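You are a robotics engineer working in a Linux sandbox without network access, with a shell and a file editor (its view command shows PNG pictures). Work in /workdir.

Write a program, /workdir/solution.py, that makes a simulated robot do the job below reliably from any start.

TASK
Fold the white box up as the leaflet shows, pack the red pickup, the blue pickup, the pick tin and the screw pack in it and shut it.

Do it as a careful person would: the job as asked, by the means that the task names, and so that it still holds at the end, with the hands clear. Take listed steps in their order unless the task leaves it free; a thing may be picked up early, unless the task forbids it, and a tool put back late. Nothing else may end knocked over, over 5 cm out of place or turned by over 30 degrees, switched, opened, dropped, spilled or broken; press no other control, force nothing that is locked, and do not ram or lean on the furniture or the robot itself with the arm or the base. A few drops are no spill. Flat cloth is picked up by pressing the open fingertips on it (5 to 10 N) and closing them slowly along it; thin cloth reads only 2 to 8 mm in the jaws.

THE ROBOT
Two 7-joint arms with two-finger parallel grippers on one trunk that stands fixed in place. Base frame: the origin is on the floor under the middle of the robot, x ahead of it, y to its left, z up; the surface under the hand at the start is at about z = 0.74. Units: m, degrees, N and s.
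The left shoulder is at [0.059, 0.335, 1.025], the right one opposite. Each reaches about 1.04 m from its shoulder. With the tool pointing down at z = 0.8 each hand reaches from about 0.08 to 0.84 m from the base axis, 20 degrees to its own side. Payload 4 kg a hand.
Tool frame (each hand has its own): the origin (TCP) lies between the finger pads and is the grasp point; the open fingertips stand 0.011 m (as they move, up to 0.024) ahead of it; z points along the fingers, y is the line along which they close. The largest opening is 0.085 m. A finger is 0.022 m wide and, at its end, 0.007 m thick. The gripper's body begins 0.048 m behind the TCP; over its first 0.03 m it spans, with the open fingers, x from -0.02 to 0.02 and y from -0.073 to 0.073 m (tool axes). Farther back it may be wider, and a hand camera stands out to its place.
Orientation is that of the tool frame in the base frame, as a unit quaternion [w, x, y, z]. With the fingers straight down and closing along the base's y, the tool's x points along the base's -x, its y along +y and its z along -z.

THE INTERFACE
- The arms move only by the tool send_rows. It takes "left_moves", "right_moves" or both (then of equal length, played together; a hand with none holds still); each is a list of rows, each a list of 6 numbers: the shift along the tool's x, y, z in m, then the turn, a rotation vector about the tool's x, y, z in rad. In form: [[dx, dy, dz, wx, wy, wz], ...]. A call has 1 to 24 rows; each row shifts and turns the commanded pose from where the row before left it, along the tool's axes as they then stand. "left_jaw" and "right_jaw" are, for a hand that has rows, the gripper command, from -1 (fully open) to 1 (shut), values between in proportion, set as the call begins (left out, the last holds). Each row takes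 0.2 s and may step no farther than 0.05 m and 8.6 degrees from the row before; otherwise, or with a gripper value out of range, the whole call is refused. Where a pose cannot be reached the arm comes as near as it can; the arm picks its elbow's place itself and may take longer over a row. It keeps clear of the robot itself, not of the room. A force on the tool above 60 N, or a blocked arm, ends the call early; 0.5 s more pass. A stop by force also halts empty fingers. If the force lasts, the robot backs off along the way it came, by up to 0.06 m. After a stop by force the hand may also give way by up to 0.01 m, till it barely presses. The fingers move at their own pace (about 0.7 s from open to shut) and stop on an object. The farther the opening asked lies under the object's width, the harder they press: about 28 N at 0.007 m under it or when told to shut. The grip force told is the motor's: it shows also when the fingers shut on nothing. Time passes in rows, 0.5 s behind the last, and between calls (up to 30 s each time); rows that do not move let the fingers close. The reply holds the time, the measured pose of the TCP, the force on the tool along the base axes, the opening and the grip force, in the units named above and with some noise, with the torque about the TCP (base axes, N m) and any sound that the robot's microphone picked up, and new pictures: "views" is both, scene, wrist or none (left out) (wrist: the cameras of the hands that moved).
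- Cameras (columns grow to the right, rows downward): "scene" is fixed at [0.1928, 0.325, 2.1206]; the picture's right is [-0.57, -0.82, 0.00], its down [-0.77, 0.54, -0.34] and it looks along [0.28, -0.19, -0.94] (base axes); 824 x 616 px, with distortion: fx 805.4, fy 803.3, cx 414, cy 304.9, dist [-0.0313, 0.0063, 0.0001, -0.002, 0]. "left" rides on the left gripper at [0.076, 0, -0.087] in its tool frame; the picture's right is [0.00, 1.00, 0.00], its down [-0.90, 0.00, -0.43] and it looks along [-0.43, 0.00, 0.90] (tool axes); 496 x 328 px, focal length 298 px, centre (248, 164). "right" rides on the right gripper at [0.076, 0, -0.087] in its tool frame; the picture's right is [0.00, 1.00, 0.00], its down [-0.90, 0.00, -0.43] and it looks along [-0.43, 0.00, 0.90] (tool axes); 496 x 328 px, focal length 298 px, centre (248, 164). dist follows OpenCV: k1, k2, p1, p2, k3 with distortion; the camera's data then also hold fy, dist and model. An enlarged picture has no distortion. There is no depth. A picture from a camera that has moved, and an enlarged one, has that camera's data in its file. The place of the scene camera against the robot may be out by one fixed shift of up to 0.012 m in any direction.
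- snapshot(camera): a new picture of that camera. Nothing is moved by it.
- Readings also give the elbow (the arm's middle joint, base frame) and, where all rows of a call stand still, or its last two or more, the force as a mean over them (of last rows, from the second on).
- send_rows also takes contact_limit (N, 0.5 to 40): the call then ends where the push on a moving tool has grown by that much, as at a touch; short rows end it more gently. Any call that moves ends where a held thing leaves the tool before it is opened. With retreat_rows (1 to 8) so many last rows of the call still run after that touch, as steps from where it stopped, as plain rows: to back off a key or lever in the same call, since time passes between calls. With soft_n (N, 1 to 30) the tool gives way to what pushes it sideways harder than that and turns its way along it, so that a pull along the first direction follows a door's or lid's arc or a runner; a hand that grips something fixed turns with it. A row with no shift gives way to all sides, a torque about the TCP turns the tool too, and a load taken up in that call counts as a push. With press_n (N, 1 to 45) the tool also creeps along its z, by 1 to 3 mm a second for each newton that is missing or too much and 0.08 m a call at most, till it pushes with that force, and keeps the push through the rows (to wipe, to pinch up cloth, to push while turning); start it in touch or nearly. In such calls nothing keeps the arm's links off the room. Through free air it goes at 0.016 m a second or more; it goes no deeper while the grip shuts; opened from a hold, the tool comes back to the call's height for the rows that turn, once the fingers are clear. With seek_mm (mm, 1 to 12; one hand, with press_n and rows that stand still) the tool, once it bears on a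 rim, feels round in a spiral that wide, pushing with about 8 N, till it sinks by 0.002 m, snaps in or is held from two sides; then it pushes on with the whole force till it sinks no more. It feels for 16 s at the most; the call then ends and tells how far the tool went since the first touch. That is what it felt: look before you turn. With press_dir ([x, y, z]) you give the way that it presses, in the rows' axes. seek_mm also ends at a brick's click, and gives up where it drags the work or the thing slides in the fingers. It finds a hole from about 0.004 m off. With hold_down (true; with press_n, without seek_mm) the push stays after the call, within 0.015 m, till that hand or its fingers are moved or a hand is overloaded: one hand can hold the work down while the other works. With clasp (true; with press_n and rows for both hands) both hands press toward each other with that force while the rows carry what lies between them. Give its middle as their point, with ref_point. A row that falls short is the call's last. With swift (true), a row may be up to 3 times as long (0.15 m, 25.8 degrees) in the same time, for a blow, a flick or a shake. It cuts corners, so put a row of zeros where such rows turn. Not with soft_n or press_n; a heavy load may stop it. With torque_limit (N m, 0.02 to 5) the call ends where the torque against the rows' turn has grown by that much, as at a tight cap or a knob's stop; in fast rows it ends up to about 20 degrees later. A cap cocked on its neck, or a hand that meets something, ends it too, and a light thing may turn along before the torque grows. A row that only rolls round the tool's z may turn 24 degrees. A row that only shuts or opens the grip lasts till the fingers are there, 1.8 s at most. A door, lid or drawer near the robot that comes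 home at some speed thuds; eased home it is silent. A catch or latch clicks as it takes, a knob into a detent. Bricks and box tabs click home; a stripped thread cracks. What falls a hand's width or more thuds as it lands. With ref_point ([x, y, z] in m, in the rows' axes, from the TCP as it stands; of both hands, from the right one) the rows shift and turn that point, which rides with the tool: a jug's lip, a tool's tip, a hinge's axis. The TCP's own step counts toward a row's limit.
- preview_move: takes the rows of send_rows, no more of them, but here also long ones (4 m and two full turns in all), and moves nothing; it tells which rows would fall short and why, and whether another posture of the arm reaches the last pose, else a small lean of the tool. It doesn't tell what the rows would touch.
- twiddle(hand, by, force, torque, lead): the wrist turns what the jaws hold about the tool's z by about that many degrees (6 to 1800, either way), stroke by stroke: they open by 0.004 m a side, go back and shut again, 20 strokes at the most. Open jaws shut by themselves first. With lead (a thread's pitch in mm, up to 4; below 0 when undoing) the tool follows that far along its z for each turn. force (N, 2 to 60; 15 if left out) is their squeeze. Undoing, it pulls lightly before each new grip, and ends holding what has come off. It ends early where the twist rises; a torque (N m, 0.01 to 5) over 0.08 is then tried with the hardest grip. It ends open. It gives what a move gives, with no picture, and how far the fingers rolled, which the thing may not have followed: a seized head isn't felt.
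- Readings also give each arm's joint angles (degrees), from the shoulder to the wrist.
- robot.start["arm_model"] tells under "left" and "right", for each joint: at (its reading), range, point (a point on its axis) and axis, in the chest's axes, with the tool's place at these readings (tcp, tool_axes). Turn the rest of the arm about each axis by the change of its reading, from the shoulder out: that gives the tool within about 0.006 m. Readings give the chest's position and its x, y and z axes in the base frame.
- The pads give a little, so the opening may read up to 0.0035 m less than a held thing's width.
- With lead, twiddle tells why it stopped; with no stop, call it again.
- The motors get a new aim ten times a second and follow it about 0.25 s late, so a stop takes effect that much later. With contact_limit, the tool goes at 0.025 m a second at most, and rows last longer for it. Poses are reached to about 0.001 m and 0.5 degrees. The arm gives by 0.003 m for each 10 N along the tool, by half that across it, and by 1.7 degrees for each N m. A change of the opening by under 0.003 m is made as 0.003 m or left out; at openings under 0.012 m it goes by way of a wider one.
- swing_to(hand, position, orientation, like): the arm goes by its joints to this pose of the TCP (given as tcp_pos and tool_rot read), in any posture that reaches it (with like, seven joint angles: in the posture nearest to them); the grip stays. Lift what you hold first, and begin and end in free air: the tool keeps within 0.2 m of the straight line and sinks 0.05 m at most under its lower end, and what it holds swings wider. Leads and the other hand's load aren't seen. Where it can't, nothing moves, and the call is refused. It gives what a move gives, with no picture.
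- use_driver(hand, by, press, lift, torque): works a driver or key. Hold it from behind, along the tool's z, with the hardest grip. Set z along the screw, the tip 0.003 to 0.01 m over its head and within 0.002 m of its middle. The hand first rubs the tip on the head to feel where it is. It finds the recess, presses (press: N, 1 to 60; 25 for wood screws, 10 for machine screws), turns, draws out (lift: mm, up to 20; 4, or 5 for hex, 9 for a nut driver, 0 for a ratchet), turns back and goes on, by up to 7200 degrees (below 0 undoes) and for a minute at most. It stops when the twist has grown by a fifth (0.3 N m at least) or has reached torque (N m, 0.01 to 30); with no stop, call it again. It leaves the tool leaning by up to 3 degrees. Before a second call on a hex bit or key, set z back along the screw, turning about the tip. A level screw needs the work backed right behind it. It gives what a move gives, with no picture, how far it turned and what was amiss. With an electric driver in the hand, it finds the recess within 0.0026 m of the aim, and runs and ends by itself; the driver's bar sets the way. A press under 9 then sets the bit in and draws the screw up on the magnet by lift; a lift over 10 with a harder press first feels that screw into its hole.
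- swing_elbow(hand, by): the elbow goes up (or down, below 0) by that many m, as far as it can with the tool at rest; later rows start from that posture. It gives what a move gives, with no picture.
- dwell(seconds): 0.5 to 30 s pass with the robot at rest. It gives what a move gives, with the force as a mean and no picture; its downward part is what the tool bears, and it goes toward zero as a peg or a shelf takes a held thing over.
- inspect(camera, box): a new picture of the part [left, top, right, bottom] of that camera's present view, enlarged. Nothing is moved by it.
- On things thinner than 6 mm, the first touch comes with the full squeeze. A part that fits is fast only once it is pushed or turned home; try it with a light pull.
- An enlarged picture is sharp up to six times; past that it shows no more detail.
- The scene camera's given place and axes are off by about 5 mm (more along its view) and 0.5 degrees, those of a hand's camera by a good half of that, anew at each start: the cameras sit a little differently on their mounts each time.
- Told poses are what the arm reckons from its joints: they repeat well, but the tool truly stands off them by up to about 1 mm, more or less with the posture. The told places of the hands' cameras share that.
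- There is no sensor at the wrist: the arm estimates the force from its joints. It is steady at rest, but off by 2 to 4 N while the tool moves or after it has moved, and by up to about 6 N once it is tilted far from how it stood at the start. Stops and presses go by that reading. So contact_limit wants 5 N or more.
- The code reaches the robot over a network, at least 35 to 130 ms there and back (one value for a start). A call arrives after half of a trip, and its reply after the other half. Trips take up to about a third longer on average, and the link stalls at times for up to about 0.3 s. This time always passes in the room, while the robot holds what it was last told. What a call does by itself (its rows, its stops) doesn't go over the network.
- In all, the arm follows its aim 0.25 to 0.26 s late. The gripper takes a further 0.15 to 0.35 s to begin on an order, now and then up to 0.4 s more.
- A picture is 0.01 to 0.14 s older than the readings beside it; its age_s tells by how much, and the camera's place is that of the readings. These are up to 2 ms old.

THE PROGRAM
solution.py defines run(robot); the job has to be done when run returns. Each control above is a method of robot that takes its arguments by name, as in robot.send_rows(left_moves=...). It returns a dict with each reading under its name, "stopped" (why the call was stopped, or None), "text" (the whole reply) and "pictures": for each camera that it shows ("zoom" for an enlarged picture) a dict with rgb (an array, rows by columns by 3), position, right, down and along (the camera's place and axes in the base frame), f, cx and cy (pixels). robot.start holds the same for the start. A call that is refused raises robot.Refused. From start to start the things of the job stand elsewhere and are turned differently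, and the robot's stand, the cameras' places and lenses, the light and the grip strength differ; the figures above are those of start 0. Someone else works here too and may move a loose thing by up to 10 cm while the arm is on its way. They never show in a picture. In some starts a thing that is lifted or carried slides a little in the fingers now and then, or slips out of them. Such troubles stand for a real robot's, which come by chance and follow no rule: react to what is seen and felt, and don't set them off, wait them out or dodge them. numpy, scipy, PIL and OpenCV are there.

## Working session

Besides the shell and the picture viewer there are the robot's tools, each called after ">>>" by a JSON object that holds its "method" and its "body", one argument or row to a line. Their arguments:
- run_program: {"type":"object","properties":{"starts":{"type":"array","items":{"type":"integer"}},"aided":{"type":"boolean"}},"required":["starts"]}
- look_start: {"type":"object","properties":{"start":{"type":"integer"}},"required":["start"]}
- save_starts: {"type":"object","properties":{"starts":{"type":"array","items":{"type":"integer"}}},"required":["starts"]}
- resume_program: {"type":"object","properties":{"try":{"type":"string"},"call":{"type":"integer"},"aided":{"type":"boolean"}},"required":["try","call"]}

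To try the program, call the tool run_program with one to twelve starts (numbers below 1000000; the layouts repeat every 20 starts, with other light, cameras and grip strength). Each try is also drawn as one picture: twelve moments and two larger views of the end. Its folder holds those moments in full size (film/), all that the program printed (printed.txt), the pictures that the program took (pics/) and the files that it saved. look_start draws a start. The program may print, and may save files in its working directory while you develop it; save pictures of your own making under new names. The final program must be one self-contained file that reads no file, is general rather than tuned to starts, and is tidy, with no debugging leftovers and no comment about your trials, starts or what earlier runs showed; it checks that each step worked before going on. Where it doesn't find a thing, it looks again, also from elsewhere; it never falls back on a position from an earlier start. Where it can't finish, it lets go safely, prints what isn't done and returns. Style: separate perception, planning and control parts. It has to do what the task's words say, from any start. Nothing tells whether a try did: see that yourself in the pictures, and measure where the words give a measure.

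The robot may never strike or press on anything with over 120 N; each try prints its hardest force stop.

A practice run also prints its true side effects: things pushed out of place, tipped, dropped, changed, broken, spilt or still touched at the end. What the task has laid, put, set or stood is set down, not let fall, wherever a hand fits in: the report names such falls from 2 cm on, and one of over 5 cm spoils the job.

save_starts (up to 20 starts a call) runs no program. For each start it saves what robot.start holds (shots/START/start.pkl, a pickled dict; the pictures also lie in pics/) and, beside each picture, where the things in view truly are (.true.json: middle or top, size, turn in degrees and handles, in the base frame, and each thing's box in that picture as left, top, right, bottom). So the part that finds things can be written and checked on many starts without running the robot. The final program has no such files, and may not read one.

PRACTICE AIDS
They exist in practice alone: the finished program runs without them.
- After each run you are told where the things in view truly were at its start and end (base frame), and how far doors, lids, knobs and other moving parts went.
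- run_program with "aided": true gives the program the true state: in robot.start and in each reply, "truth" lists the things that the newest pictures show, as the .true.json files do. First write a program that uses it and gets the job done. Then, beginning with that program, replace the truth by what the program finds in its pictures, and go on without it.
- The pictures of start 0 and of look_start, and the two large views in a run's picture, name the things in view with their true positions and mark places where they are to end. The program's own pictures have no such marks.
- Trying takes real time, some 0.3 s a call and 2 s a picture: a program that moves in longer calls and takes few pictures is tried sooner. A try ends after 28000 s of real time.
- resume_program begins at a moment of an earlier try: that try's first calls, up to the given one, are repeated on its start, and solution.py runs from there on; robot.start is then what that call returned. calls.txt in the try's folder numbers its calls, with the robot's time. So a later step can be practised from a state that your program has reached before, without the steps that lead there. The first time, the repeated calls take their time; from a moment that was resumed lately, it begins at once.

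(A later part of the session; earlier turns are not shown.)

```bash
cd /workdir && ls && wc -l src/*.py && cat mk
```

```text
__pycache__
dev
mk
old
pics
pr
runs
shots
solution.py
src
start0
tools
  110 src/aid.py
  234 src/p0_models.py
  194 src/p1_perception.py
  421 src/p2_planning.py
  179 src/p3_control.py
  451 src/p4_job.py
 1589 total
#!/usr/bin/env python3
"""mk [truth] [last=N] [from=RUN:STEP] [final]"""
import sys,glob,pickle,zlib,base64,py_compile,os
os.chdir('/workdir'); a=dict((x.split('=')+[1])[:2] for x in sys.argv[1:])
s=''.join(open(f).read() for f in sorted(glob.glob('src/p*.py')))
if 'final' not in a:
    first,res,n0=0,'None',0
    if 'from' in a:
        r,first=a['from'].split(':'); d=glob.glob(f'runs/{r}_*')[0]; n0,st=pickle.load(open(f'{d}/state{first}.pkl','rb')); print('resume',os.path.basename(d),'call',n0)
        res=f"__import__('pickle').loads(__import__('zlib').decompress(__import__('base64').b64decode({base64.b64encode(zlib.compress(pickle.dumps(st)))!r})))"
    s+=f"\nTRUTH={'truth' in a}; FIRST={first}; LAST={a.get('last',99)}; N0={n0}\nRESUME={res}\n"+open('src/aid.py').read()
open('solution.py','w').write(s); py_compile.compile('solution.py',doraise=True)
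```

```bash
cd /workdir && cat src/p0_models.py src/p1_perception.py
```

```text
"""Fold the white mailer box as its leaflet shows, pack four things in it and shut it.

Lengths are in mm and angles in degrees. The bench frame is the robot's base frame raised to the
bench top. The box frame has its origin on the bench under the middle of the box's floor, with X
away from the robot and Y toward the lid.
"""
import re
from collections import namedtuple

import cv2
import numpy as np
from scipy.optimize import least_squares
from scipy.spatial.transform import Rotation

inv = np.linalg.inv
norm = np.linalg.norm


class Trouble(Exception):
    """A step of the job could not be done."""


# --------------------------------------------------------------------------------------------
# Geometry
# --------------------------------------------------------------------------------------------

def sind(angle):
    return np.sin(np.radians(angle))


def cosd(angle):
    return np.cos(np.radians(angle))


def unit(vector):
    return np.asarray(vector, float) / norm(vector)


def wrapped(angle, period=360):
    return (angle + period / 2) % period - period / 2


def rot(axis, angle):
    return Rotation.from_rotvec(unit(axis) * np.radians(angle)).as_matrix()


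def rx(angle):
    return rot((1, 0, 0), angle)


def ry(angle):
    return rot((0, 1, 0), angle)


def rz(angle):
    return rot((0, 0, 1), angle)


def pose(rotation=np.eye(3), point=(0, 0, 0)):
    matrix = np.eye(4)
    matrix[:3, :3] = rotation
    matrix[:3, 3] = point
    return matrix


def shift(x=0, y=0, z=0):
    return pose(point=(x, y, z))


def level_pose(x, y, yaw):
    return pose(rz(yaw), (x, y, 0))


def yaw_of(frame):
    return np.degrees(np.arctan2(frame[1, 0], frame[0, 0]))


def apply(frame, points):
    return np.asarray(points, float) @ frame[:3, :3].T + frame[:3, 3]


def turn(point, axis, angle):
    """The rigid motion about the line through point along axis."""
    rotation = rot(axis, angle)
    return pose(rotation, np.asarray(point, float) - rotation @ point)


def difference(start, end):
    """Shift and rotation vector (rad) from start to end, in the axes of start."""
    step = inv(start) @ end
    return step[:3, 3], Rotation.from_matrix(step[:3, :3]).as_rotvec()


# --------------------------------------------------------------------------------------------
# Models: the grippers, the box and the things to pack
# --------------------------------------------------------------------------------------------

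HANDS = ('left', 'right')
OTHER = {'left': 'right', 'right': 'left'}
BENCH_HEIGHT = 740.0
FULL_OPENING = 85.3
TIP = 24.0            # from the TCP to the end of the shut fingers
HALF_FINGER = 11.0    # half a finger's width
WRIST = 309.0         # from the TCP back to the middle of the wrist
CAMERA_PLACE = np.array([76.0, 0.0, -87.0])
CAMERA_PITCH = 25.5
DOWN = np.diag([-1.0, 1.0, -1.0])


def tip_length(opening):
    """The fingertips draw back on an arc as they open."""
    return TIP - 0.94 * (56.8 - np.sqrt(57 ** 2 - (opening / 2 - 5) ** 2))


def attitude(spin=0, lean=0, toward=0):
    """Fingers down, spun about the vertical, with the wrist leaning to the azimuth `toward`."""
    return rot((-sind(toward), cosd(toward), 0), lean) @ rz(spin) @ DOWN


def tool(point, rotation, opening=0, offset=(0, 0), depth=0):
    """The TCP pose that puts a point of the fingers at `point`.

    That point lies `depth` behind the fingertips, and `offset` from the tool's axis.
    """
    return pose(rotation, point - rotation @ (*offset, tip_length(opening) - depth))


def gripper_blocks(opening):
    """The gripper, its camera and the wrist as blocks in the tool frame: (block, axis, low/high)."""
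    half, end = opening / 2, tip_length(opening)
    knuckle = max(60, 30 + half)
    return np.array([
        (-11, 11, half, half + 11.5, end - 40, end), (-11, 11, -half - 11.5, -half, end - 40, end),
        (-13.5, 13.5, half, half + 30, -48, end - 40), (-13.5, 13.5, -half - 30, -half, -48, end - 40),
        (-19, 19, -knuckle, knuckle, -70, -48), (-19, 19, -40, 40, -96, -70),
        (-35, 35, -35, 35, -200, -96), (-44, 44, -44, 44, -350, -200),
        (64, 98, -12, 12, -116, -84), (35, 82, -45, 45, -161, -136), (-55, -32, -12, 12, -119, -81),
    ], float).reshape(-1, 3, 2)


def gripper_skin(opening, spacing=14):
    """Points all over the gripper's surface, in the tool frame."""
    skin = []
    for block in gripper_blocks(opening):
        ticks = [np.linspace(low, high, int((high - low) / spacing) + 2) for low, high in block]
        grid = np.stack(np.meshgrid(*ticks), -1).reshape(-1, 3)
        skin.append(grid[((grid == block[:, 0]) | (grid == block[:, 1])).sum(1) >= 2])
    return np.concatenate(skin)


Panel = namedtuple('Panel', 'parent pivot axis outline cuts')
HALF_CARD = 1.5
SIDE_HINGE, SIDE_HEIGHT, EAR_HINGE, WING_HINGE = 86.5, 48.5, 73.2, 81.5
FRONT_HINGE, TOP_HINGE, INNER_HINGE, INNER_EDGE = -76.5, -124.7, -131.7, -176.5
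BACK_HINGE, LID_HINGE, FLAP_HINGE, FLAP_EDGE = 76.6, 124.9, 267.8, 307.0
ENDS = {'near': -1, 'far': 1}


def blank_panels():
    """The panels of the flat blank, parents first. `cuts` are the free edges of each."""
    def mirrored(line):
        return [(-x, y) for x, y in line[::-1]]

    def across(parent, y, way, half, open_end=False):
        cuts = [half + mirrored(half)] if open_end else [half, mirrored(half)]
        return Panel(parent, (0, y, HALF_CARD), (way, 0, 0), half + mirrored(half), cuts)

    base = [(SIDE_HINGE, FRONT_HINGE), (SIDE_HINGE, BACK_HINGE)]
    panels = {
        'base': Panel(None, None, None, base + mirrored(base), []),
        'front': across('base', FRONT_HINGE, -1, [(88, FRONT_HINGE), (88, TOP_HINGE)]),
        'top': across('front', TOP_HINGE, -1, [(84.5, TOP_HINGE), (84, INNER_HINGE)]),
        'inner': across('top', INNER_HINGE, -1, [(84, INNER_HINGE), (81.5, INNER_EDGE), (64.5, INNER_EDGE),
                                                 (64.5, -179.5), (31.5, -179.5), (31.5, INNER_EDGE)], True),
        'back': across('base', BACK_HINGE, 1, [(87, BACK_HINGE), (87, LID_HINGE)]),
        'lid': across('back', LID_HINGE, 1, [(82.5, LID_HINGE), (82.5, FLAP_HINGE)])._replace(cuts=[]),
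        'flap': across('lid', FLAP_HINGE, 1, [(77.5, FLAP_HINGE), (66.5, FLAP_EDGE)], True),
    }
    for end, sign in ENDS.items():
        def here(line):
            return [(sign * x, y) for x, y in line]

        edge = SIDE_HINGE + SIDE_HEIGHT
        side = here([(SIDE_HINGE, -EAR_HINGE), (edge, -EAR_HINGE), (edge, EAR_HINGE), (SIDE_HINGE, EAR_HINGE)])
        wing = here([(82.5, 131), (92, 134), (98, 138), (106, 148), (114, 162), (121.5, 176), (121.5, 246), (82.5, 261)])
        panels[f'{end}_side'] = Panel('base', (sign * SIDE_HINGE, 0, HALF_CARD), (0, -sign, 0), side, [side[1:3]])
        panels[f'{end}_wing'] = Panel('lid', (sign * WING_HINGE, 0, HALF_CARD), (0, -sign, 0), wing, [wing])
        for name, way, length in (('front', -1, 132.5), ('back', 1, 128.5)):
            ear = here([(90, way * EAR_HINGE), (90, way * length), (124, way * length),
                        (133.5, way * (length - 19.5)), (133.5, way * EAR_HINGE)])
            panels[f'{end}_{name}_ear'] = Panel(f'{end}_side', (0, way * EAR_HINGE, HALF_CARD), (way, 0, 0), ear, [ear])
    return panels


PANELS = blank_panels()


def folded(name, **angles):
    """Where a panel goes, from the flat blank to the box frame, with the hinges at these angles."""
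    panel = PANELS[name]
    if panel.parent is None:
        return np.eye(4)
    return folded(panel.parent, **angles) @ turn(panel.pivot, panel.axis, angles.get(name, 0))


class Carton:
    """What is known of the box: its pose on the bench and the angle of every hinge."""

    def __init__(self, frame):
        self.frame = frame
        self.angles = {name: 0.0 for name in PANELS if name != 'base'}


Kind = namedtuple('Kind', 'colour length width height place')
ITEMS = {   # in packing order; `place` is x, y and yaw in the box frame
    'pick tin': Kind('tin', 48, 48, 19, (48, 29, 0)),
    'screw pack': Kind('green', 60, 36, 19, (45, -28, -90)),
    'red pickup': Kind('red', 89, 38, 21, (-27, 30, 0)),
    'blue pickup': Kind('blue', 89, 38, 21, (-27, -27, 0)),
}


def item_outline(name):
    kind = ITEMS[name]
    if kind.length == kind.width:
        around = np.arange(0, 360, 30)
        return np.c_[cosd(around), sind(around)] * kind.width / 2
    return np.array([(1, 1), (-1, 1), (-1, -1), (1, -1)]) * (kind.length / 2, kind.width / 2)


def raised(points, z=0.0):
    points = np.asarray(points, float)
    return np.concatenate([points, np.full(points.shape[:-1] + (1,), z)], -1)


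# --------------------------------------------------------------------------------------------
# Perception
# --------------------------------------------------------------------------------------------

def tool_pose(reading, hand):
    w, x, y, z = reading[f'{hand}_tool_rot']
    point = np.array(reading[f'{hand}_tcp_pos']) * 1000 - (0, 0, BENCH_HEIGHT)
    return pose(Rotation.from_quat([x, y, z, w]).as_matrix(), point)


class Camera:
    """What is learnt about a hand's camera: its error of mounting and the colour of the bench in it."""

    def __init__(self, rgb):
        self.mount = np.zeros(6)
        tones = self.tones(rgb).reshape(-1, 3)
        warm = tones[(tones[:, 0] - tones[:, 1] > 0.35) & (tones[:, 2] > 3.8)]
        self.wood = np.median(warm if len(warm) > 500 else tones, axis=0)

    @staticmethod
    def tones(rgb):
        """Redness, blueness and brightness, all logarithmic."""
        red, green, blue = cv2.split(np.log(cv2.GaussianBlur(rgb.astype(np.float32), (0, 0), 0.8) + 4))
        return np.dstack([red - green, blue - green, green])


class View:
    """A hand camera's picture, with the places of both grippers when it was taken."""

    def __init__(self, camera, picture, reading):
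        self.camera = camera
        self.picture = picture
        self.told = pose(np.c_[picture['right'], picture['down'], picture['along']],
                         np.array(picture['position']) * 1000 - (0, 0, BENCH_HEIGHT))
        self.grippers = [(tool_pose(reading, hand), reading[f'{hand}_width'] * 1000) for hand in HANDS]
        self.blue = cv2.GaussianBlur(picture['rgb'][..., 2].astype(np.float32), (0, 0), 0.6)
        self.masks = self._colour_masks()
        self.clear = self._clear_of_grippers()

    def eye(self, mount=None):
        mount = self.camera.mount if mount is None else mount
        return self.told @ pose(Rotation.from_rotvec(np.radians(mount[3:])).as_matrix(), mount[:3])

    def project(self, points, mount=None):
        """Column and row of bench points; pixel centres lie at whole numbers."""
        local = apply(inv(self.eye(mount)), points)
        depth = np.maximum(local[..., 2], 1.0)
        x, y = local[..., 0] / depth, local[..., 1] / depth
        picture = self.picture
        k1, k2, p1, p2, k3 = picture.get('dist', np.zeros(5))
        r2 = np.minimum(x * x + y * y, 2.0)
        gain = 1 + r2 * (k1 + r2 * (k2 + r2 * k3))
        x, y = x * gain + 2 * p1 * x * y + p2 * (r2 + 2 * x * x), y * gain + 2 * p2 * x * y + p1 * (r2 + 2 * y * y)
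        return np.stack([picture['cx'] + picture['f'] * x, picture['cy'] + picture.get('fy', picture['f']) * y], -1) - 0.5

    @staticmethod
    def sample(image, pixels):
        pixels = np.clip(pixels, -1e4, 1e4).astype(np.float32)
        return cv2.remap(image, pixels[..., 0], pixels[..., 1], cv2.INTER_LINEAR)

    def _colour_masks(self):
        red, blue, light = cv2.split((Camera.tones(self.picture['rgb']) - self.camera.wood).astype(np.float32))
        yellow = (blue < -0.42) & (np.abs(red) < 0.4) & (light > -1.0)
        black = (light < -0.65) & (blue > -0.05) & (np.abs(red + 0.15) < 0.3)
        masks = {
            'wood': (np.abs(red + 0.3 * blue) < 0.13) & (blue > -0.42) & (blue < 0.19) & (light > -1.2),
            'card': (np.abs(red + 0.19) < 0.16) & (blue > 0.2) & (blue < 0.56) & (light > -0.75),
            'red': (red > 0.27) & (blue > 0.14),
            'blue': (red < -0.3) & (blue > 0.56),
            'green': (red < -0.48) & (blue < 0.25),
            'tin': yellow | (black & (cv2.dilate(yellow.astype(np.uint8), np.ones((13, 13), np.uint8)) > 0)),
        }
        return {name: mask.astype(np.float32) for name, mask in masks.items()}

    def _clear_of_grippers(self):
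        clear = np.ones(self.blue.shape, np.float32)
        to_eye = inv(self.eye())
        for frame, opening in self.grippers:
            for block in gripper_blocks(opening):
                ticks = [np.linspace(low - 2, high + 2, 4) for low, high in block]
                points = apply(frame, np.stack(np.meshgrid(*ticks), -1).reshape(-1, 3))
                points = points[apply(to_eye, points)[:, 2] > 25]
                if len(points) > 2:
                    cv2.fillConvexPoly(clear, cv2.convexHull(np.round(self.project(points)).astype(np.int32)), 0)
        clear[[0, -1]] = clear[:, [0, -1]] = 0
        return clear


class Grid:
    """A top view of a part of the bench; rows run along y and columns along x."""

    def __init__(self, low, high, cell):
        self.low, self.cell = np.array(low, float), cell
        self.points = np.stack(np.meshgrid(np.arange(low[0], high[0], cell), np.arange(low[1], high[1], cell)), -1)
        self.shape = self.points.shape[:2]

    def cells(self, points):
        return (np.asarray(points, float)[..., :2] - self.low) / self.cell

    def at(self, image, points):
        cells = np.round(self.cells(points)).astype(int)
        return image[np.clip(cells[..., 1], 0, self.shape[0] - 1), np.clip(cells[..., 0], 0, self.shape[1] - 1)]

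    def drawn(self, polygons, margin=0):
        image = np.zeros(self.shape, np.uint8)
        for polygon in polygons:
            cv2.fillPoly(image, [np.round(self.cells(polygon) * 16).astype(np.int32)], 1, shift=4)
        return self.distance(image > 0) <= margin

    def distance(self, mask):
        """How far each cell is from the mask."""
        return cv2.distanceTransform((~mask).astype(np.uint8), cv2.DIST_L2, cv2.DIST_MASK_PRECISE) * self.cell

    def seen(self, view, colour, z=0.0):
        """Where the view shows that colour at height z, and where it shows the bench at all."""
        pixels = view.project(raised(self.points, z))
        clear = view.sample(view.clear, pixels) > 0.99
        return (view.sample(view.masks[colour], pixels) > 0.5) & clear, clear


BENCH = Grid((60, -620), (1060, 860), 4)


def blank_polygons(frame):
    return [apply(frame, raised(panel.outline)) for panel in PANELS.values()]


def find_blank(views):
    """The rough pose of the flat blank anywhere on the bench, or None."""
    card, seen = np.sum([BENCH.seen(view, 'card', 3) for view in views], axis=0)
    evidence = ((2 * card - seen) / np.maximum(seen, 1)).astype(np.float32)
    stamp = Grid((-280, -280), (281, 281), BENCH.cell)
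    border = stamp.shape[0] // 2
    evidence = np.pad(evidence, border)
    best_score, best = 0.9, None
    for yaw in range(-180, 180, 3):
        centred = pose(rz(yaw)) @ shift(y=-64)
        polygons = blank_polygons(centred)
        inside = stamp.drawn(polygons)
        around = stamp.drawn(polygons, 20) & ~inside
        template = (inside / inside.sum() - around / around.sum()).astype(np.float32)
        _, score, _, (column, row) = cv2.minMaxLoc(cv2.matchTemplate(evidence, template, cv2.TM_CCORR))
        if score > best_score:
            best_score, best = score, shift(*BENCH.points[row, column]) @ centred
    return best


def find_item(view, name, near=None, radius=160):
    """The pose of a thing that stands on the bench or the box's floor, or None."""
    kind = ITEMS[name]
    grid = Grid((120, -560), (1000, 500), 2.5) if near is None else Grid(near[:2] - radius, near[:2] + radius, 1)
    tops, clear = grid.seen(view, kind.colour, kind.height)
    feet, _ = grid.seen(view, kind.colour, 2)
    hidden = grid.distance(~clear) < 2 * grid.cell
    best_error, best = 16, None
    for outline in blobs(tops, grid):
        top = cv2.fillConvexPoly(np.zeros(grid.shape, np.uint8), outline, 1) > 0
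        for foot_outline in blobs(feet, grid):
            both = top & (cv2.fillConvexPoly(np.zeros(grid.shape, np.uint8), foot_outline, 1) > 0)
            if both.sum() * grid.cell ** 2 < 0.5 * kind.length * kind.width or (both & hidden).any():
                continue
            centre, sides, yaw = cv2.minAreaRect(grid.points[both].astype(np.float32))
            error = abs(max(sides) + grid.cell - kind.length) + abs(min(sides) + grid.cell - kind.width)
            if error < best_error:
                best_error, best = error, level_pose(*centre, yaw + 90 * (sides[1] > sides[0]))
    return best


def blobs(mask, grid):
    """Convex outlines, in cells, of the mask's patches that are about as large as a thing to pack."""
    size = int(5 / grid.cell) | 1
    mask = cv2.morphologyEx(mask.astype(np.uint8), cv2.MORPH_CLOSE, np.ones((size, size), np.uint8))
    hulls = [cv2.convexHull(c) for c in cv2.findContours(mask, cv2.RETR_EXTERNAL, cv2.CHAIN_APPROX_SIMPLE)[0]]
    return [hull for hull in hulls if 1000 < cv2.contourArea(hull) * grid.cell ** 2 < 8000]


class Bench:
    """The bench top as seen from several sides: its extent and what stands on it besides the job's things."""

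    def __init__(self, views, blank, items):
        wood = np.any([BENCH.seen(view, 'wood')[0] for view in views], axis=0)
        wood = cv2.morphologyEx(wood.astype(np.uint8), cv2.MORPH_OPEN, np.ones((2, 2), np.uint8)) > 0
        x, y = BENCH.points[..., 0], BENCH.points[..., 1]
        self.front = x[:, wood.sum(0) * BENCH.cell > 150].min()
        self.wall = y[wood.sum(1) * BENCH.cell > 60].max()
        shapes = [apply(frame, raised(item_outline(name))) for name, frame in items.items()]
        own = BENCH.drawn(blank_polygons(blank), 10) | BENCH.drawn(shapes, 16)
        blocked = ~(wood | own) & ((x > self.front + 10) | (y > self.wall))
        blocked = cv2.morphologyEx(blocked.astype(np.uint8), cv2.MORPH_OPEN, np.ones((3, 3), np.uint8))
        tall = cv2.morphologyEx(blocked, cv2.MORPH_OPEN, np.ones((22, 22), np.uint8))
        self.room = BENCH.distance(blocked > 0)
        self.headroom = BENCH.distance(tall > 0)
```

```bash
cd /workdir && cat src/p2_planning.py
```

```text
# --------------------------------------------------------------------------------------------
# Planning: where the box and the things go
# --------------------------------------------------------------------------------------------

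SHOULDERS = {'left': np.array([59.0, 335.0, 285.0]), 'right': np.array([59.0, -335.0, 285.0])}
LEAST_STRETCH, MOST_STRETCH = 262.0, 718.0


def stretch(hand, frame):
    """The distance from the shoulder to the wrist with the tool at this pose."""
    return norm(apply(frame, (0, 0, -WRIST)) - SHOULDERS[hand])


def strain(hand, frame):
    """By how much a pose lies outside the arm's easy reach."""
    distance = stretch(hand, frame)
    return max(0, distance - MOST_STRETCH, LEAST_STRETCH - distance)


class ArmModel:
    """The joints of one arm, in the bench frame."""

    def __init__(self, start, hand):
        model = start['arm_model'][hand]
        chest = pose(np.transpose(start['chest axes']), np.array(start['chest position']) * 1000 - (0, 0, BENCH_HEIGHT))
        self.points = apply(chest, np.array(model['point']) * 1000)
        self.axes = np.array(model['axis']) @ chest[:3, :3].T
        self.rest = np.array(model['at'])
        self.limits = np.array(model['range']).T + [[4], [-4]]
        self.tool = chest @ pose(np.transpose(model['tool_axes']), np.array(model['tcp']) * 1000)

    def tool_at(self, joints):
        frame = np.eye(4)
        for point, axis, angle in zip(self.points, self.axes, joints - self.rest):
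            frame = frame @ turn(point, axis, angle)
        return frame @ self.tool

    def upright_posture(self, goal, joints):
        """Joint angles near these that reach the goal with the elbow straight up."""
        def errors(trial):
            way, swing = difference(goal, self.tool_at(trial))
            return np.r_[way, 300 * swing, 0.1 * trial[2]]

        return least_squares(errors, np.clip(joints, *self.limits + [[1], [-1]]), bounds=self.limits, max_nfev=40).x


def hand_gap(first, first_opening, second, second_opening):
    """The least distance between the two grippers; below 0 they overlap."""
    if norm(apply(first, (0, 0, -160)) - apply(second, (0, 0, -160))) > 420:
        return 50.0
    gaps = []
    for frame, own, other in ((inv(second) @ first, first_opening, second_opening),
                              (inv(first) @ second, second_opening, first_opening)):
        points, blocks = apply(frame, gripper_skin(own))[:, None], gripper_blocks(other)
        outside = np.maximum(blocks[:, :, 0] - points, points - blocks[:, :, 1])
        gaps.append(np.where(outside.max(2) > 0, norm(np.maximum(outside, 0), axis=2), outside.max(2)).min())
    return min(gaps)


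def patch(x0, x1, y0, y1):
    return np.array([(x0, y0), (x1, y0), (x1, y1), (x0, y1)], float)


def rim(polygons, spacing=12):
    """Points along the edges of these polygons."""
    return raised(np.concatenate([np.linspace(a, b, int(norm(b - a) / spacing) + 2) for polygon in map(np.array, polygons)
                                  for a, b in zip(polygon, np.roll(polygon, -1, 0))]))


BLANK_RIM = rim([panel.outline for panel in PANELS.values()])
FINGER_LANES = rim([patch(130, 174, -25, 25), patch(-174, -130, -25, 25), patch(-16, 16, -210, -170)])
TRAY_RIM = rim([patch(-88, 88, -78, 78)])
LID_RIM = rim([PANELS[name].outline for name in ('back', 'near_wing', 'far_wing', 'flap')])
DRAG_SPOT = 30.0


def slide_path(start, end, pivot=(0, DRAG_SPOT, 0), steps=6):
    """Poses of the box as it slides over the bench, turning about `pivot`."""
    swing = wrapped(yaw_of(end) - yaw_of(start))
    path = []
    for share in np.linspace(0, 1, steps + 1):
        rotation = rz(yaw_of(start) + share * swing)
        point = (1 - share) * apply(start, pivot) + share * apply(end, pivot)
        path.append(pose(rotation, point - rotation @ pivot))
    return path


def item_distance(name, frame):
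    return BENCH.distance(BENCH.drawn([apply(frame, raised(item_outline(name)))]))


def swept_by_blank(start, site):
    return np.concatenate([apply(frame, BLANK_RIM) for frame in slide_path(start, site)[1:]] + [apply(site, FINGER_LANES)])


def choose_folding_site(bench, blank, items):
    """Where to fold the tray, square to the robot, and which things lie in the way to it."""
    distances = {name: item_distance(name, frame) for name, frame in items.items()}
    farthest = [tool((-60, 0, 27), attitude()), tool((0, -70, 40), attitude())]
    options = []
    for x in np.arange(bench.front + 150, bench.front + 230, 8):
        for y in blank[1, 3] + np.arange(-120, 61, 10):
            site = level_pose(x, y, 0)
            swept = swept_by_blank(blank, site)
            room = BENCH.at(bench.room, swept)
            leeway = np.minimum(BENCH.at(bench.room, apply(blank, BLANK_RIM)), 8)
            slid, lanes = room[:-len(FINGER_LANES)].reshape(-1, len(BLANK_RIM)), room[-len(FINGER_LANES):]
            in_way = [name for name in items if BENCH.at(distances[name], swept).min() < 9]
            cost = (0.4 * norm(site[:2, 3] - blank[:2, 3]) + 60 * len(in_way)
                    + 30 * np.maximum(leeway - slid, 0).max() + 8 * max(0, 16 - lanes.min())
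                    + 20 * sum(strain('right', site @ frame) for frame in farthest)
                    + 5 * max(0, y + 430 - bench.wall) + 1.5 * max(0, y - 215) + 0.5 * max(0, 420 - x))
            options.append((cost, site, in_way))
    return min(options, key=lambda option: option[0])[1:]


def choose_packing_site(bench, tray, items):
    """Where the finished tray slides to, so that both hands have room and reach for the rest."""
    distances = [item_distance(name, frame) for name, frame in items.items()]
    far_room = rim([patch(0, 165, -80, 300)])
    options = []
    for x in tray[0, 3] + np.arange(-80, 61, 10):
        for y in tray[1, 3] + np.arange(-100, 1, 10):
            site = level_pose(x, y, 0)
            walls, lid = apply(site, TRAY_RIM), apply(site, LID_RIM)
            places = [site @ tool((*kind.place[:2], 5), attitude()) for kind in ITEMS.values()]
            cost = (0.2 * norm(site[:2, 3] - tray[:2, 3]) + 0.3 * abs(x - 470) + 0.3 * max(0, y - 120)
                    + 10 * max(0, bench.front + 100 - x) + 3 * max(0, y + 490 - bench.wall)
                    + 5 * max(0, 30 - BENCH.at(bench.room, walls).min())
                    + 10 * max(0, 12 - BENCH.at(bench.room, lid).min())
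                    + 3 * max(0, 10 - BENCH.at(bench.headroom, apply(site, far_room)).min())
                    + sum(6 * max(0, 42 - BENCH.at(d, walls).min()) + 10 * max(0, 12 - BENCH.at(d, lid).min()) for d in distances)
                    + 10 * max(strain('right', frame) for frame in places))
            options.append((cost, site))
    return min(options, key=lambda option: option[0])[1]


def choose_parking(bench, name, items, keep_clear):
    """A free spot for a thing, near where it is and within easy reach of the right hand."""
    taken = BENCH.distance(BENCH.drawn([cv2.convexHull(points[:, :2].astype(np.float32))[:, 0] for points in keep_clear]))
    room = np.minimum(bench.room, taken - 15)
    for other, frame in items.items():
        if other != name:
            room = np.minimum(room, item_distance(other, frame))
    outline = rim([item_outline(name)])
    reach = norm(BENCH.points - SHOULDERS['right'][:2], axis=2)
    usable = (reach > 330) & (reach < 670) & (BENCH.points[..., 0] > bench.front + 60) & (room > 35)
    options = []
    for spot in BENCH.points[::3, ::3][usable[::3, ::3]]:
        for yaw in (yaw_of(items[name]), 0):
            frame = level_pose(*spot, yaw)
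            points = apply(frame, outline)
            cost = (0.3 * norm(spot - items[name][:2, 3]) + 8 * max(0, 32 - BENCH.at(room, points).min())
                    + 2 * max(0, 80 - BENCH.at(bench.headroom, points).min()))
            options.append((cost, frame))
    if not options:
        raise Trouble(f'there is no free spot for the {name}')
    return min(options, key=lambda option: option[0])[1]


Grasp = namedtuple('Grasp', 'item rotation pitch opening')
GRASP_HEIGHT = 4.0


def grasp_pose(name, grasp, frame, roll=True):
    """The tool's pose for a thing at `frame`. Once gripped, the thing lies square between the pads."""
    rotation = grasp.rotation if roll else ry(grasp.pitch) @ DOWN
    lowest = HALF_FINGER * abs(rotation[2, 0]) + (grasp.opening / 2 + 7) * abs(rotation[2, 1])
    return frame @ tool((0, 0, GRASP_HEIGHT + lowest), rotation, ITEMS[name].width)


def choose_grasp(name, frame, obstacles):
    """How the right hand takes a thing across its width; `obstacles` are (distance map, height) pairs.

    The tool stays upright unless reach or room call for a lean.
    """
    kind = ITEMS[name]
    turns = range(0, 360, 30) if kind.length == kind.width else (0, 180)
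    options = []
    for opening in (kind.width + 22, kind.width + 12):
        skin = gripper_skin(opening, 10)
        for spin in turns:
            item = frame @ pose(rz(spin))
            for pitch in (0, -12, 12, -24, 24, -36, 36):
                for roll in (0, -6, 6, -12, 12):
                    grasp = Grasp(item, ry(pitch) @ rx(roll) @ DOWN, pitch, opening)
                    target = grasp_pose(name, grasp, item)
                    points = apply(target, skin)
                    room = min([BENCH.at(distance, points[points[:, 2] < height]).min() for distance, height in obstacles])
                    cost = (40 * bool(pitch or roll) + abs(pitch) + 5 * abs(roll) + 20 * strain('right', target)
                            + 20 * max(0, 7 - room) + (kind.width + 22 - opening)
                            + 5 * max(0, 35 - abs(wrapped(yaw_of(item) - bearing('right', target))))
                            + 0.03 * abs(wrapped(yaw_of(item) + 60)))
                    options.append((cost, grasp))
    return min(options, key=lambda option: option[0])[1]


def bearing(hand, frame):
    """The direction from the shoulder to the wrist; with this spin the last joint is at its limit."""
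    x, y, _ = apply(frame, (0, 0, -WRIST)) - SHOULDERS[hand]
    return np.degrees(np.arctan2(y, x))


# --------------------------------------------------------------------------------------------
# Planning: tool paths
# --------------------------------------------------------------------------------------------

def blend(start, end, share):
    """A pose between two others, with the fingertip on a straight line."""
    rotation = start[:3, :3] @ Rotation.from_rotvec(difference(start, end)[1] * share).as_matrix()
    return tool((1 - share) * apply(start, (0, 0, TIP)) + share * apply(end, (0, 0, TIP)), rotation)


def spin_of(hand, frame):
    """The tool's spin in the bench frame, counted so that the last joint never passes its limit."""
    axis = np.cross(frame[:3, 2], (0, 0, -1))
    upright = frame[:3, :3]
    if norm(axis) > 1e-6:
        upright = rot(axis, np.degrees(np.arctan2(norm(axis), -frame[2, 2]))) @ upright
    spin = np.degrees(np.arctan2(-upright[1, 0], -upright[0, 0]))
    return (spin + 30) % 360 - 30 if hand == 'left' else (spin - bearing(hand, frame)) % 360 - 360 + bearing(hand, frame)


def transit(hand, start, goal, height):
    """Up till the fingertip is at `height`, across, and down to the goal; in the bench frame."""
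    tips = [apply(frame, (0, 0, TIP))[2] for frame in (start, goal)]
    height = max(height, min(tips))
    above_start, above_goal = (shift(z=max(0, height - z)) @ frame for z, frame in zip(tips, (start, goal)))
    spin = spin_of(hand, goal) - spin_of(hand, start)
    unspun = above_goal @ pose(rz(spin))
    across = [blend(above_start, unspun, share) @ pose(rz(-spin * share)) for share in (0.25, 0.5, 0.75, 1)]
    return [above_start, *across, goal]


def look_pose(target, distance, spin, tilt=0):
    """The tool's pose with its camera aimed at `target`, `tilt` off the vertical."""
    camera = rz(spin) @ ry(-tilt)
    rotation = camera @ ry(CAMERA_PITCH) @ DOWN
    return pose(rotation, np.asarray(target, float) + camera @ (0, 0, distance) - rotation @ CAMERA_PLACE)


def backed_off(frame, distance):
    return frame @ shift(z=-distance)


def finger_reach(rotation, direction):
    """How far the end of the shut fingers stands out from their tip along a direction."""
    corners = [(x, y * half, -back) for x in (-HALF_FINGER, HALF_FINGER) for y in (-1, 1)
               for half, back in ((7, 0), (11.5, 5), (11.5, 20))]
    return (np.array(corners) @ rotation.T @ direction).max()


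HOLD_ATTITUDE = {'left': attitude(90, 40, 90), 'right': attitude(-90, 40, -90)}
HOLD_HEIGHT = 9.5


def hold_pose(hand, spot, above=0):
    """Shut fingers that lean to their own side and touch the box's floor."""
    return tool((*spot, HOLD_HEIGHT + above), HOLD_ATTITUDE[hand])


def side_finger(sign, x, z):
    return tool((sign * x, 0, z), attitude())


def side_arc(sign, edge, z, angle, squeeze):
    """The finger, pressed `squeeze` into the flat side's edge, lifts it by friction."""
    radius = SIDE_HEIGHT - squeeze
    return side_finger(sign, edge - SIDE_HEIGHT + radius * cosd(angle), z + radius * sind(angle))


def side_sweep(sign, z, angles):
    """The finger gets under the raised side and sweeps it over, well past upright."""
    path = []
    for angle in angles:
        x = SIDE_HINGE + HALF_CARD * sind(angle) + HALF_FINGER
        if angle < 90:
            x += SIDE_HEIGHT * cosd(angle) - np.interp(angle, (15, 40, 80), (10, 8, 0))
            height = max(z + 2, HALF_CARD + SIDE_HEIGHT * sind(angle) - 13)
        else:
            x += 36 * cosd(angle)
            height = HALF_CARD + 36 * sind(angle) - HALF_CARD * cosd(angle)
        path.append(side_finger(sign, x, height))
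    return path


def ear_finger(name, side_angle, angle, rotation, gap=0):
    """The fingertip on the outer face of an ear that stands at `angle`."""
    end, part, _ = name.split('_')
    frame = folded(name, **{f'{end}_side': side_angle, name: angle})
    way = 1 if part == 'back' else -1
    inward = frame[:3, 2]
    point = apply(frame, (ENDS[end] * (SIDE_HINGE + 27), way * (EAR_HINGE + 40), HALF_CARD))
    return tool(point - inward * (HALF_CARD + gap + finger_reach(rotation, inward)), rotation)


def front_arc(z, angle, squeeze):
    """The upright finger on the edge of the inner wall, at an angle about the front wall's hinge."""
    radius = FRONT_HINGE - INNER_EDGE - squeeze
    return tool((0, FRONT_HINGE - HALF_FINGER - radius * cosd(angle), z + radius * sind(angle)), attitude(-90))


def front_finger(y, z, lean):
    """The leading corner of a finger that leans away from the box."""
    return tool((0, y, z), attitude(-90, lean, -90), offset=(HALF_FINGER, 0))


def front_sweep(angle, lean, radius=83):
    return front_finger(FRONT_HINGE - radius * cosd(angle), HALF_CARD + radius * sind(angle), lean)


def roller(y, z, opening, lean=0):
    """The end of the inner finger of the open gripper."""
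    return tool((0, y, z), attitude(0, lean, -90), opening, (0, opening / 2 + 3.5), 3.5)


ROLL_OPENING = 46
ROLL_STAGES = (   # angles of the front wall, its top and the inner wall; the finger's place on the inner wall; its lean
    (48, 24, 3, 39, 25), (60, 30, 5, 39, 25), (72, 34, 6, 39, 20), (80, 38, 8, 39, 15), (88, 40, 8, 39, 10),
    (88, 55, 12, 39, 5), (88, 70, 14, 38, 0), (88, 80, 14, 37, 0), (88, 85, 22, 36, 0), (88, 85, 34, 36, 0),
    (88, 85, 46, 35, 0))


def roll_path():
    """One finger raises the front wall and rolls the inner wall over the ears."""
    path = []
    for front, top, inner, along, lean in ROLL_STAGES:
        _, y, z = apply(folded('inner', front=front, top=top, inner=inner), (0, INNER_HINGE - along, HALF_CARD - 5))
        path.append(roller(y, z, ROLL_OPENING, lean))
    return path


TRAY_GRIP = tool((-SIDE_HINGE, -6, 23), attitude(-90, 41, -90))
SCOOP_OPENING = 50
PINCHES = {   # where the left hand pinches each of the lid's flaps from its top edge: x, y, depth, skew
    'near_wing': (-107, 251.5, 20, 10), 'far_wing': (107, 251.5, 20, -10), 'flap': (20, FLAP_EDGE, 24, 0)}


def pinch_pose(name, share=1.0):
    """The pinch in the frame of the flat blank, with that share of its skew."""
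    x, y, depth, skew = PINCHES[name]
    return tool((x, y, HALF_CARD), rz(skew * share) @ rx(90), depth=depth)


def tray_tilt(back, tilt):
    """The tray tipped on its front edge to lift a flat lid off the bench; it sinks back as the lid rises."""
    return turn((0, FRONT_HINGE - HALF_CARD, 0), (1, 0, 0), tilt * np.clip((50 - back) / 35, 0, 1))


def scoop_pose(name, back, tilt, gap=0):
    """The open left hand with its rear finger behind the top edge of the lid."""
    x, y, depth, _ = PINCHES[name]
    edge = apply(tray_tilt(back, tilt) @ folded('back', back=back), (x, y, HALF_CARD))
    rotation = rx(max(back, 70)) @ pinch_pose(name, np.clip(back / 70, 0, 1))[:3, :3]
    return tool(edge + (0, gap, 0), rotation, offset=(0, -SCOOP_OPENING / 2), depth=depth)


def lid_frame(swing):
    """The lid, swung by so much from lying flat: first with the back wall, then on its own hinge."""
    return folded('lid', back=min(swing, 90), lid=max(swing - 90, 0))


LID_OPENING = 75


def lid_raiser(swing, gap=0):
    """The left hand's near finger behind the top edge of the lid."""
    if swing <= 90:
        point = apply(lid_frame(swing), (47, FLAP_HINGE + HALF_CARD, 0)) + (0, gap, -15)
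    else:
        point = apply(lid_frame(swing), (47, 254, 0))
    return tool(point, attitude(270), LID_OPENING, (-HALF_FINGER, -LID_OPENING / 2))


def lid_clasp(swing, x):
    """The left hand with one finger on the lid and the other on the far wing, at `x`."""
    on_lid = apply(lid_frame(swing), (0, 252, 0))
    span = apply(lid_frame(swing), (0, 234, 29.5)) - on_lid
    span[0] = np.sqrt(LID_OPENING ** 2 - span @ span)
    on_lid[0] = x - span[0]
    across = unit(span)
    ahead = unit(across * across[2] - (0, 0, 1))
    return tool(on_lid, np.c_[np.cross(across, ahead), across, ahead], LID_OPENING, (-HALF_FINGER, -LID_OPENING / 2))


def wing_finger(swing, x):
    """The right hand's fingertip on the near wing, at `-x`."""
    return tool(apply(lid_frame(swing), (-x, 228, 26.5)), ry(-12) @ attitude(0, 25, -90), offset=(-HALF_FINGER, 0))


def front_stop(y, z=22):
    return tool((0, y, z), attitude(-90, 30, -90), offset=(HALF_FINGER, 0))


def back_stop(y, z=25):
    return tool((0, y, z), attitude(270, 15, 90), offset=(-HALF_FINGER, 0))


def on_flap(angle):
    """A point on the outer face of the tuck flap, in the frame of the flat lid."""
    return apply(folded('flap', flap=angle), (0, FLAP_HINGE + 23, 0))


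TUCK_ANGLE = 113
TUCK_SPAN = on_flap(TUCK_ANGLE) - (0, FLAP_HINGE - 30, 0)
TUCK_OPENING = norm(TUCK_SPAN)


def tucker(swing, flap):
    """The right hand astride the flap's fold: one finger bends the flap in, the other lies on the lid."""
    across = unit(TUCK_SPAN)
    ahead = np.cross((-1, 0, 0), across)
    way = np.sign(ahead[2])
    rotation = np.c_[(-1, 0, 0), way * across, way * ahead]
    return lid_frame(swing) @ tool(on_flap(flap), rotation, TUCK_OPENING, (0, way * TUCK_OPENING / 2))


def lid_presser(swing, gap=0):
    return tool(apply(lid_frame(swing), (0, 252, -gap)), attitude(-90, 20, -90), offset=(-HALF_FINGER, 0))
```

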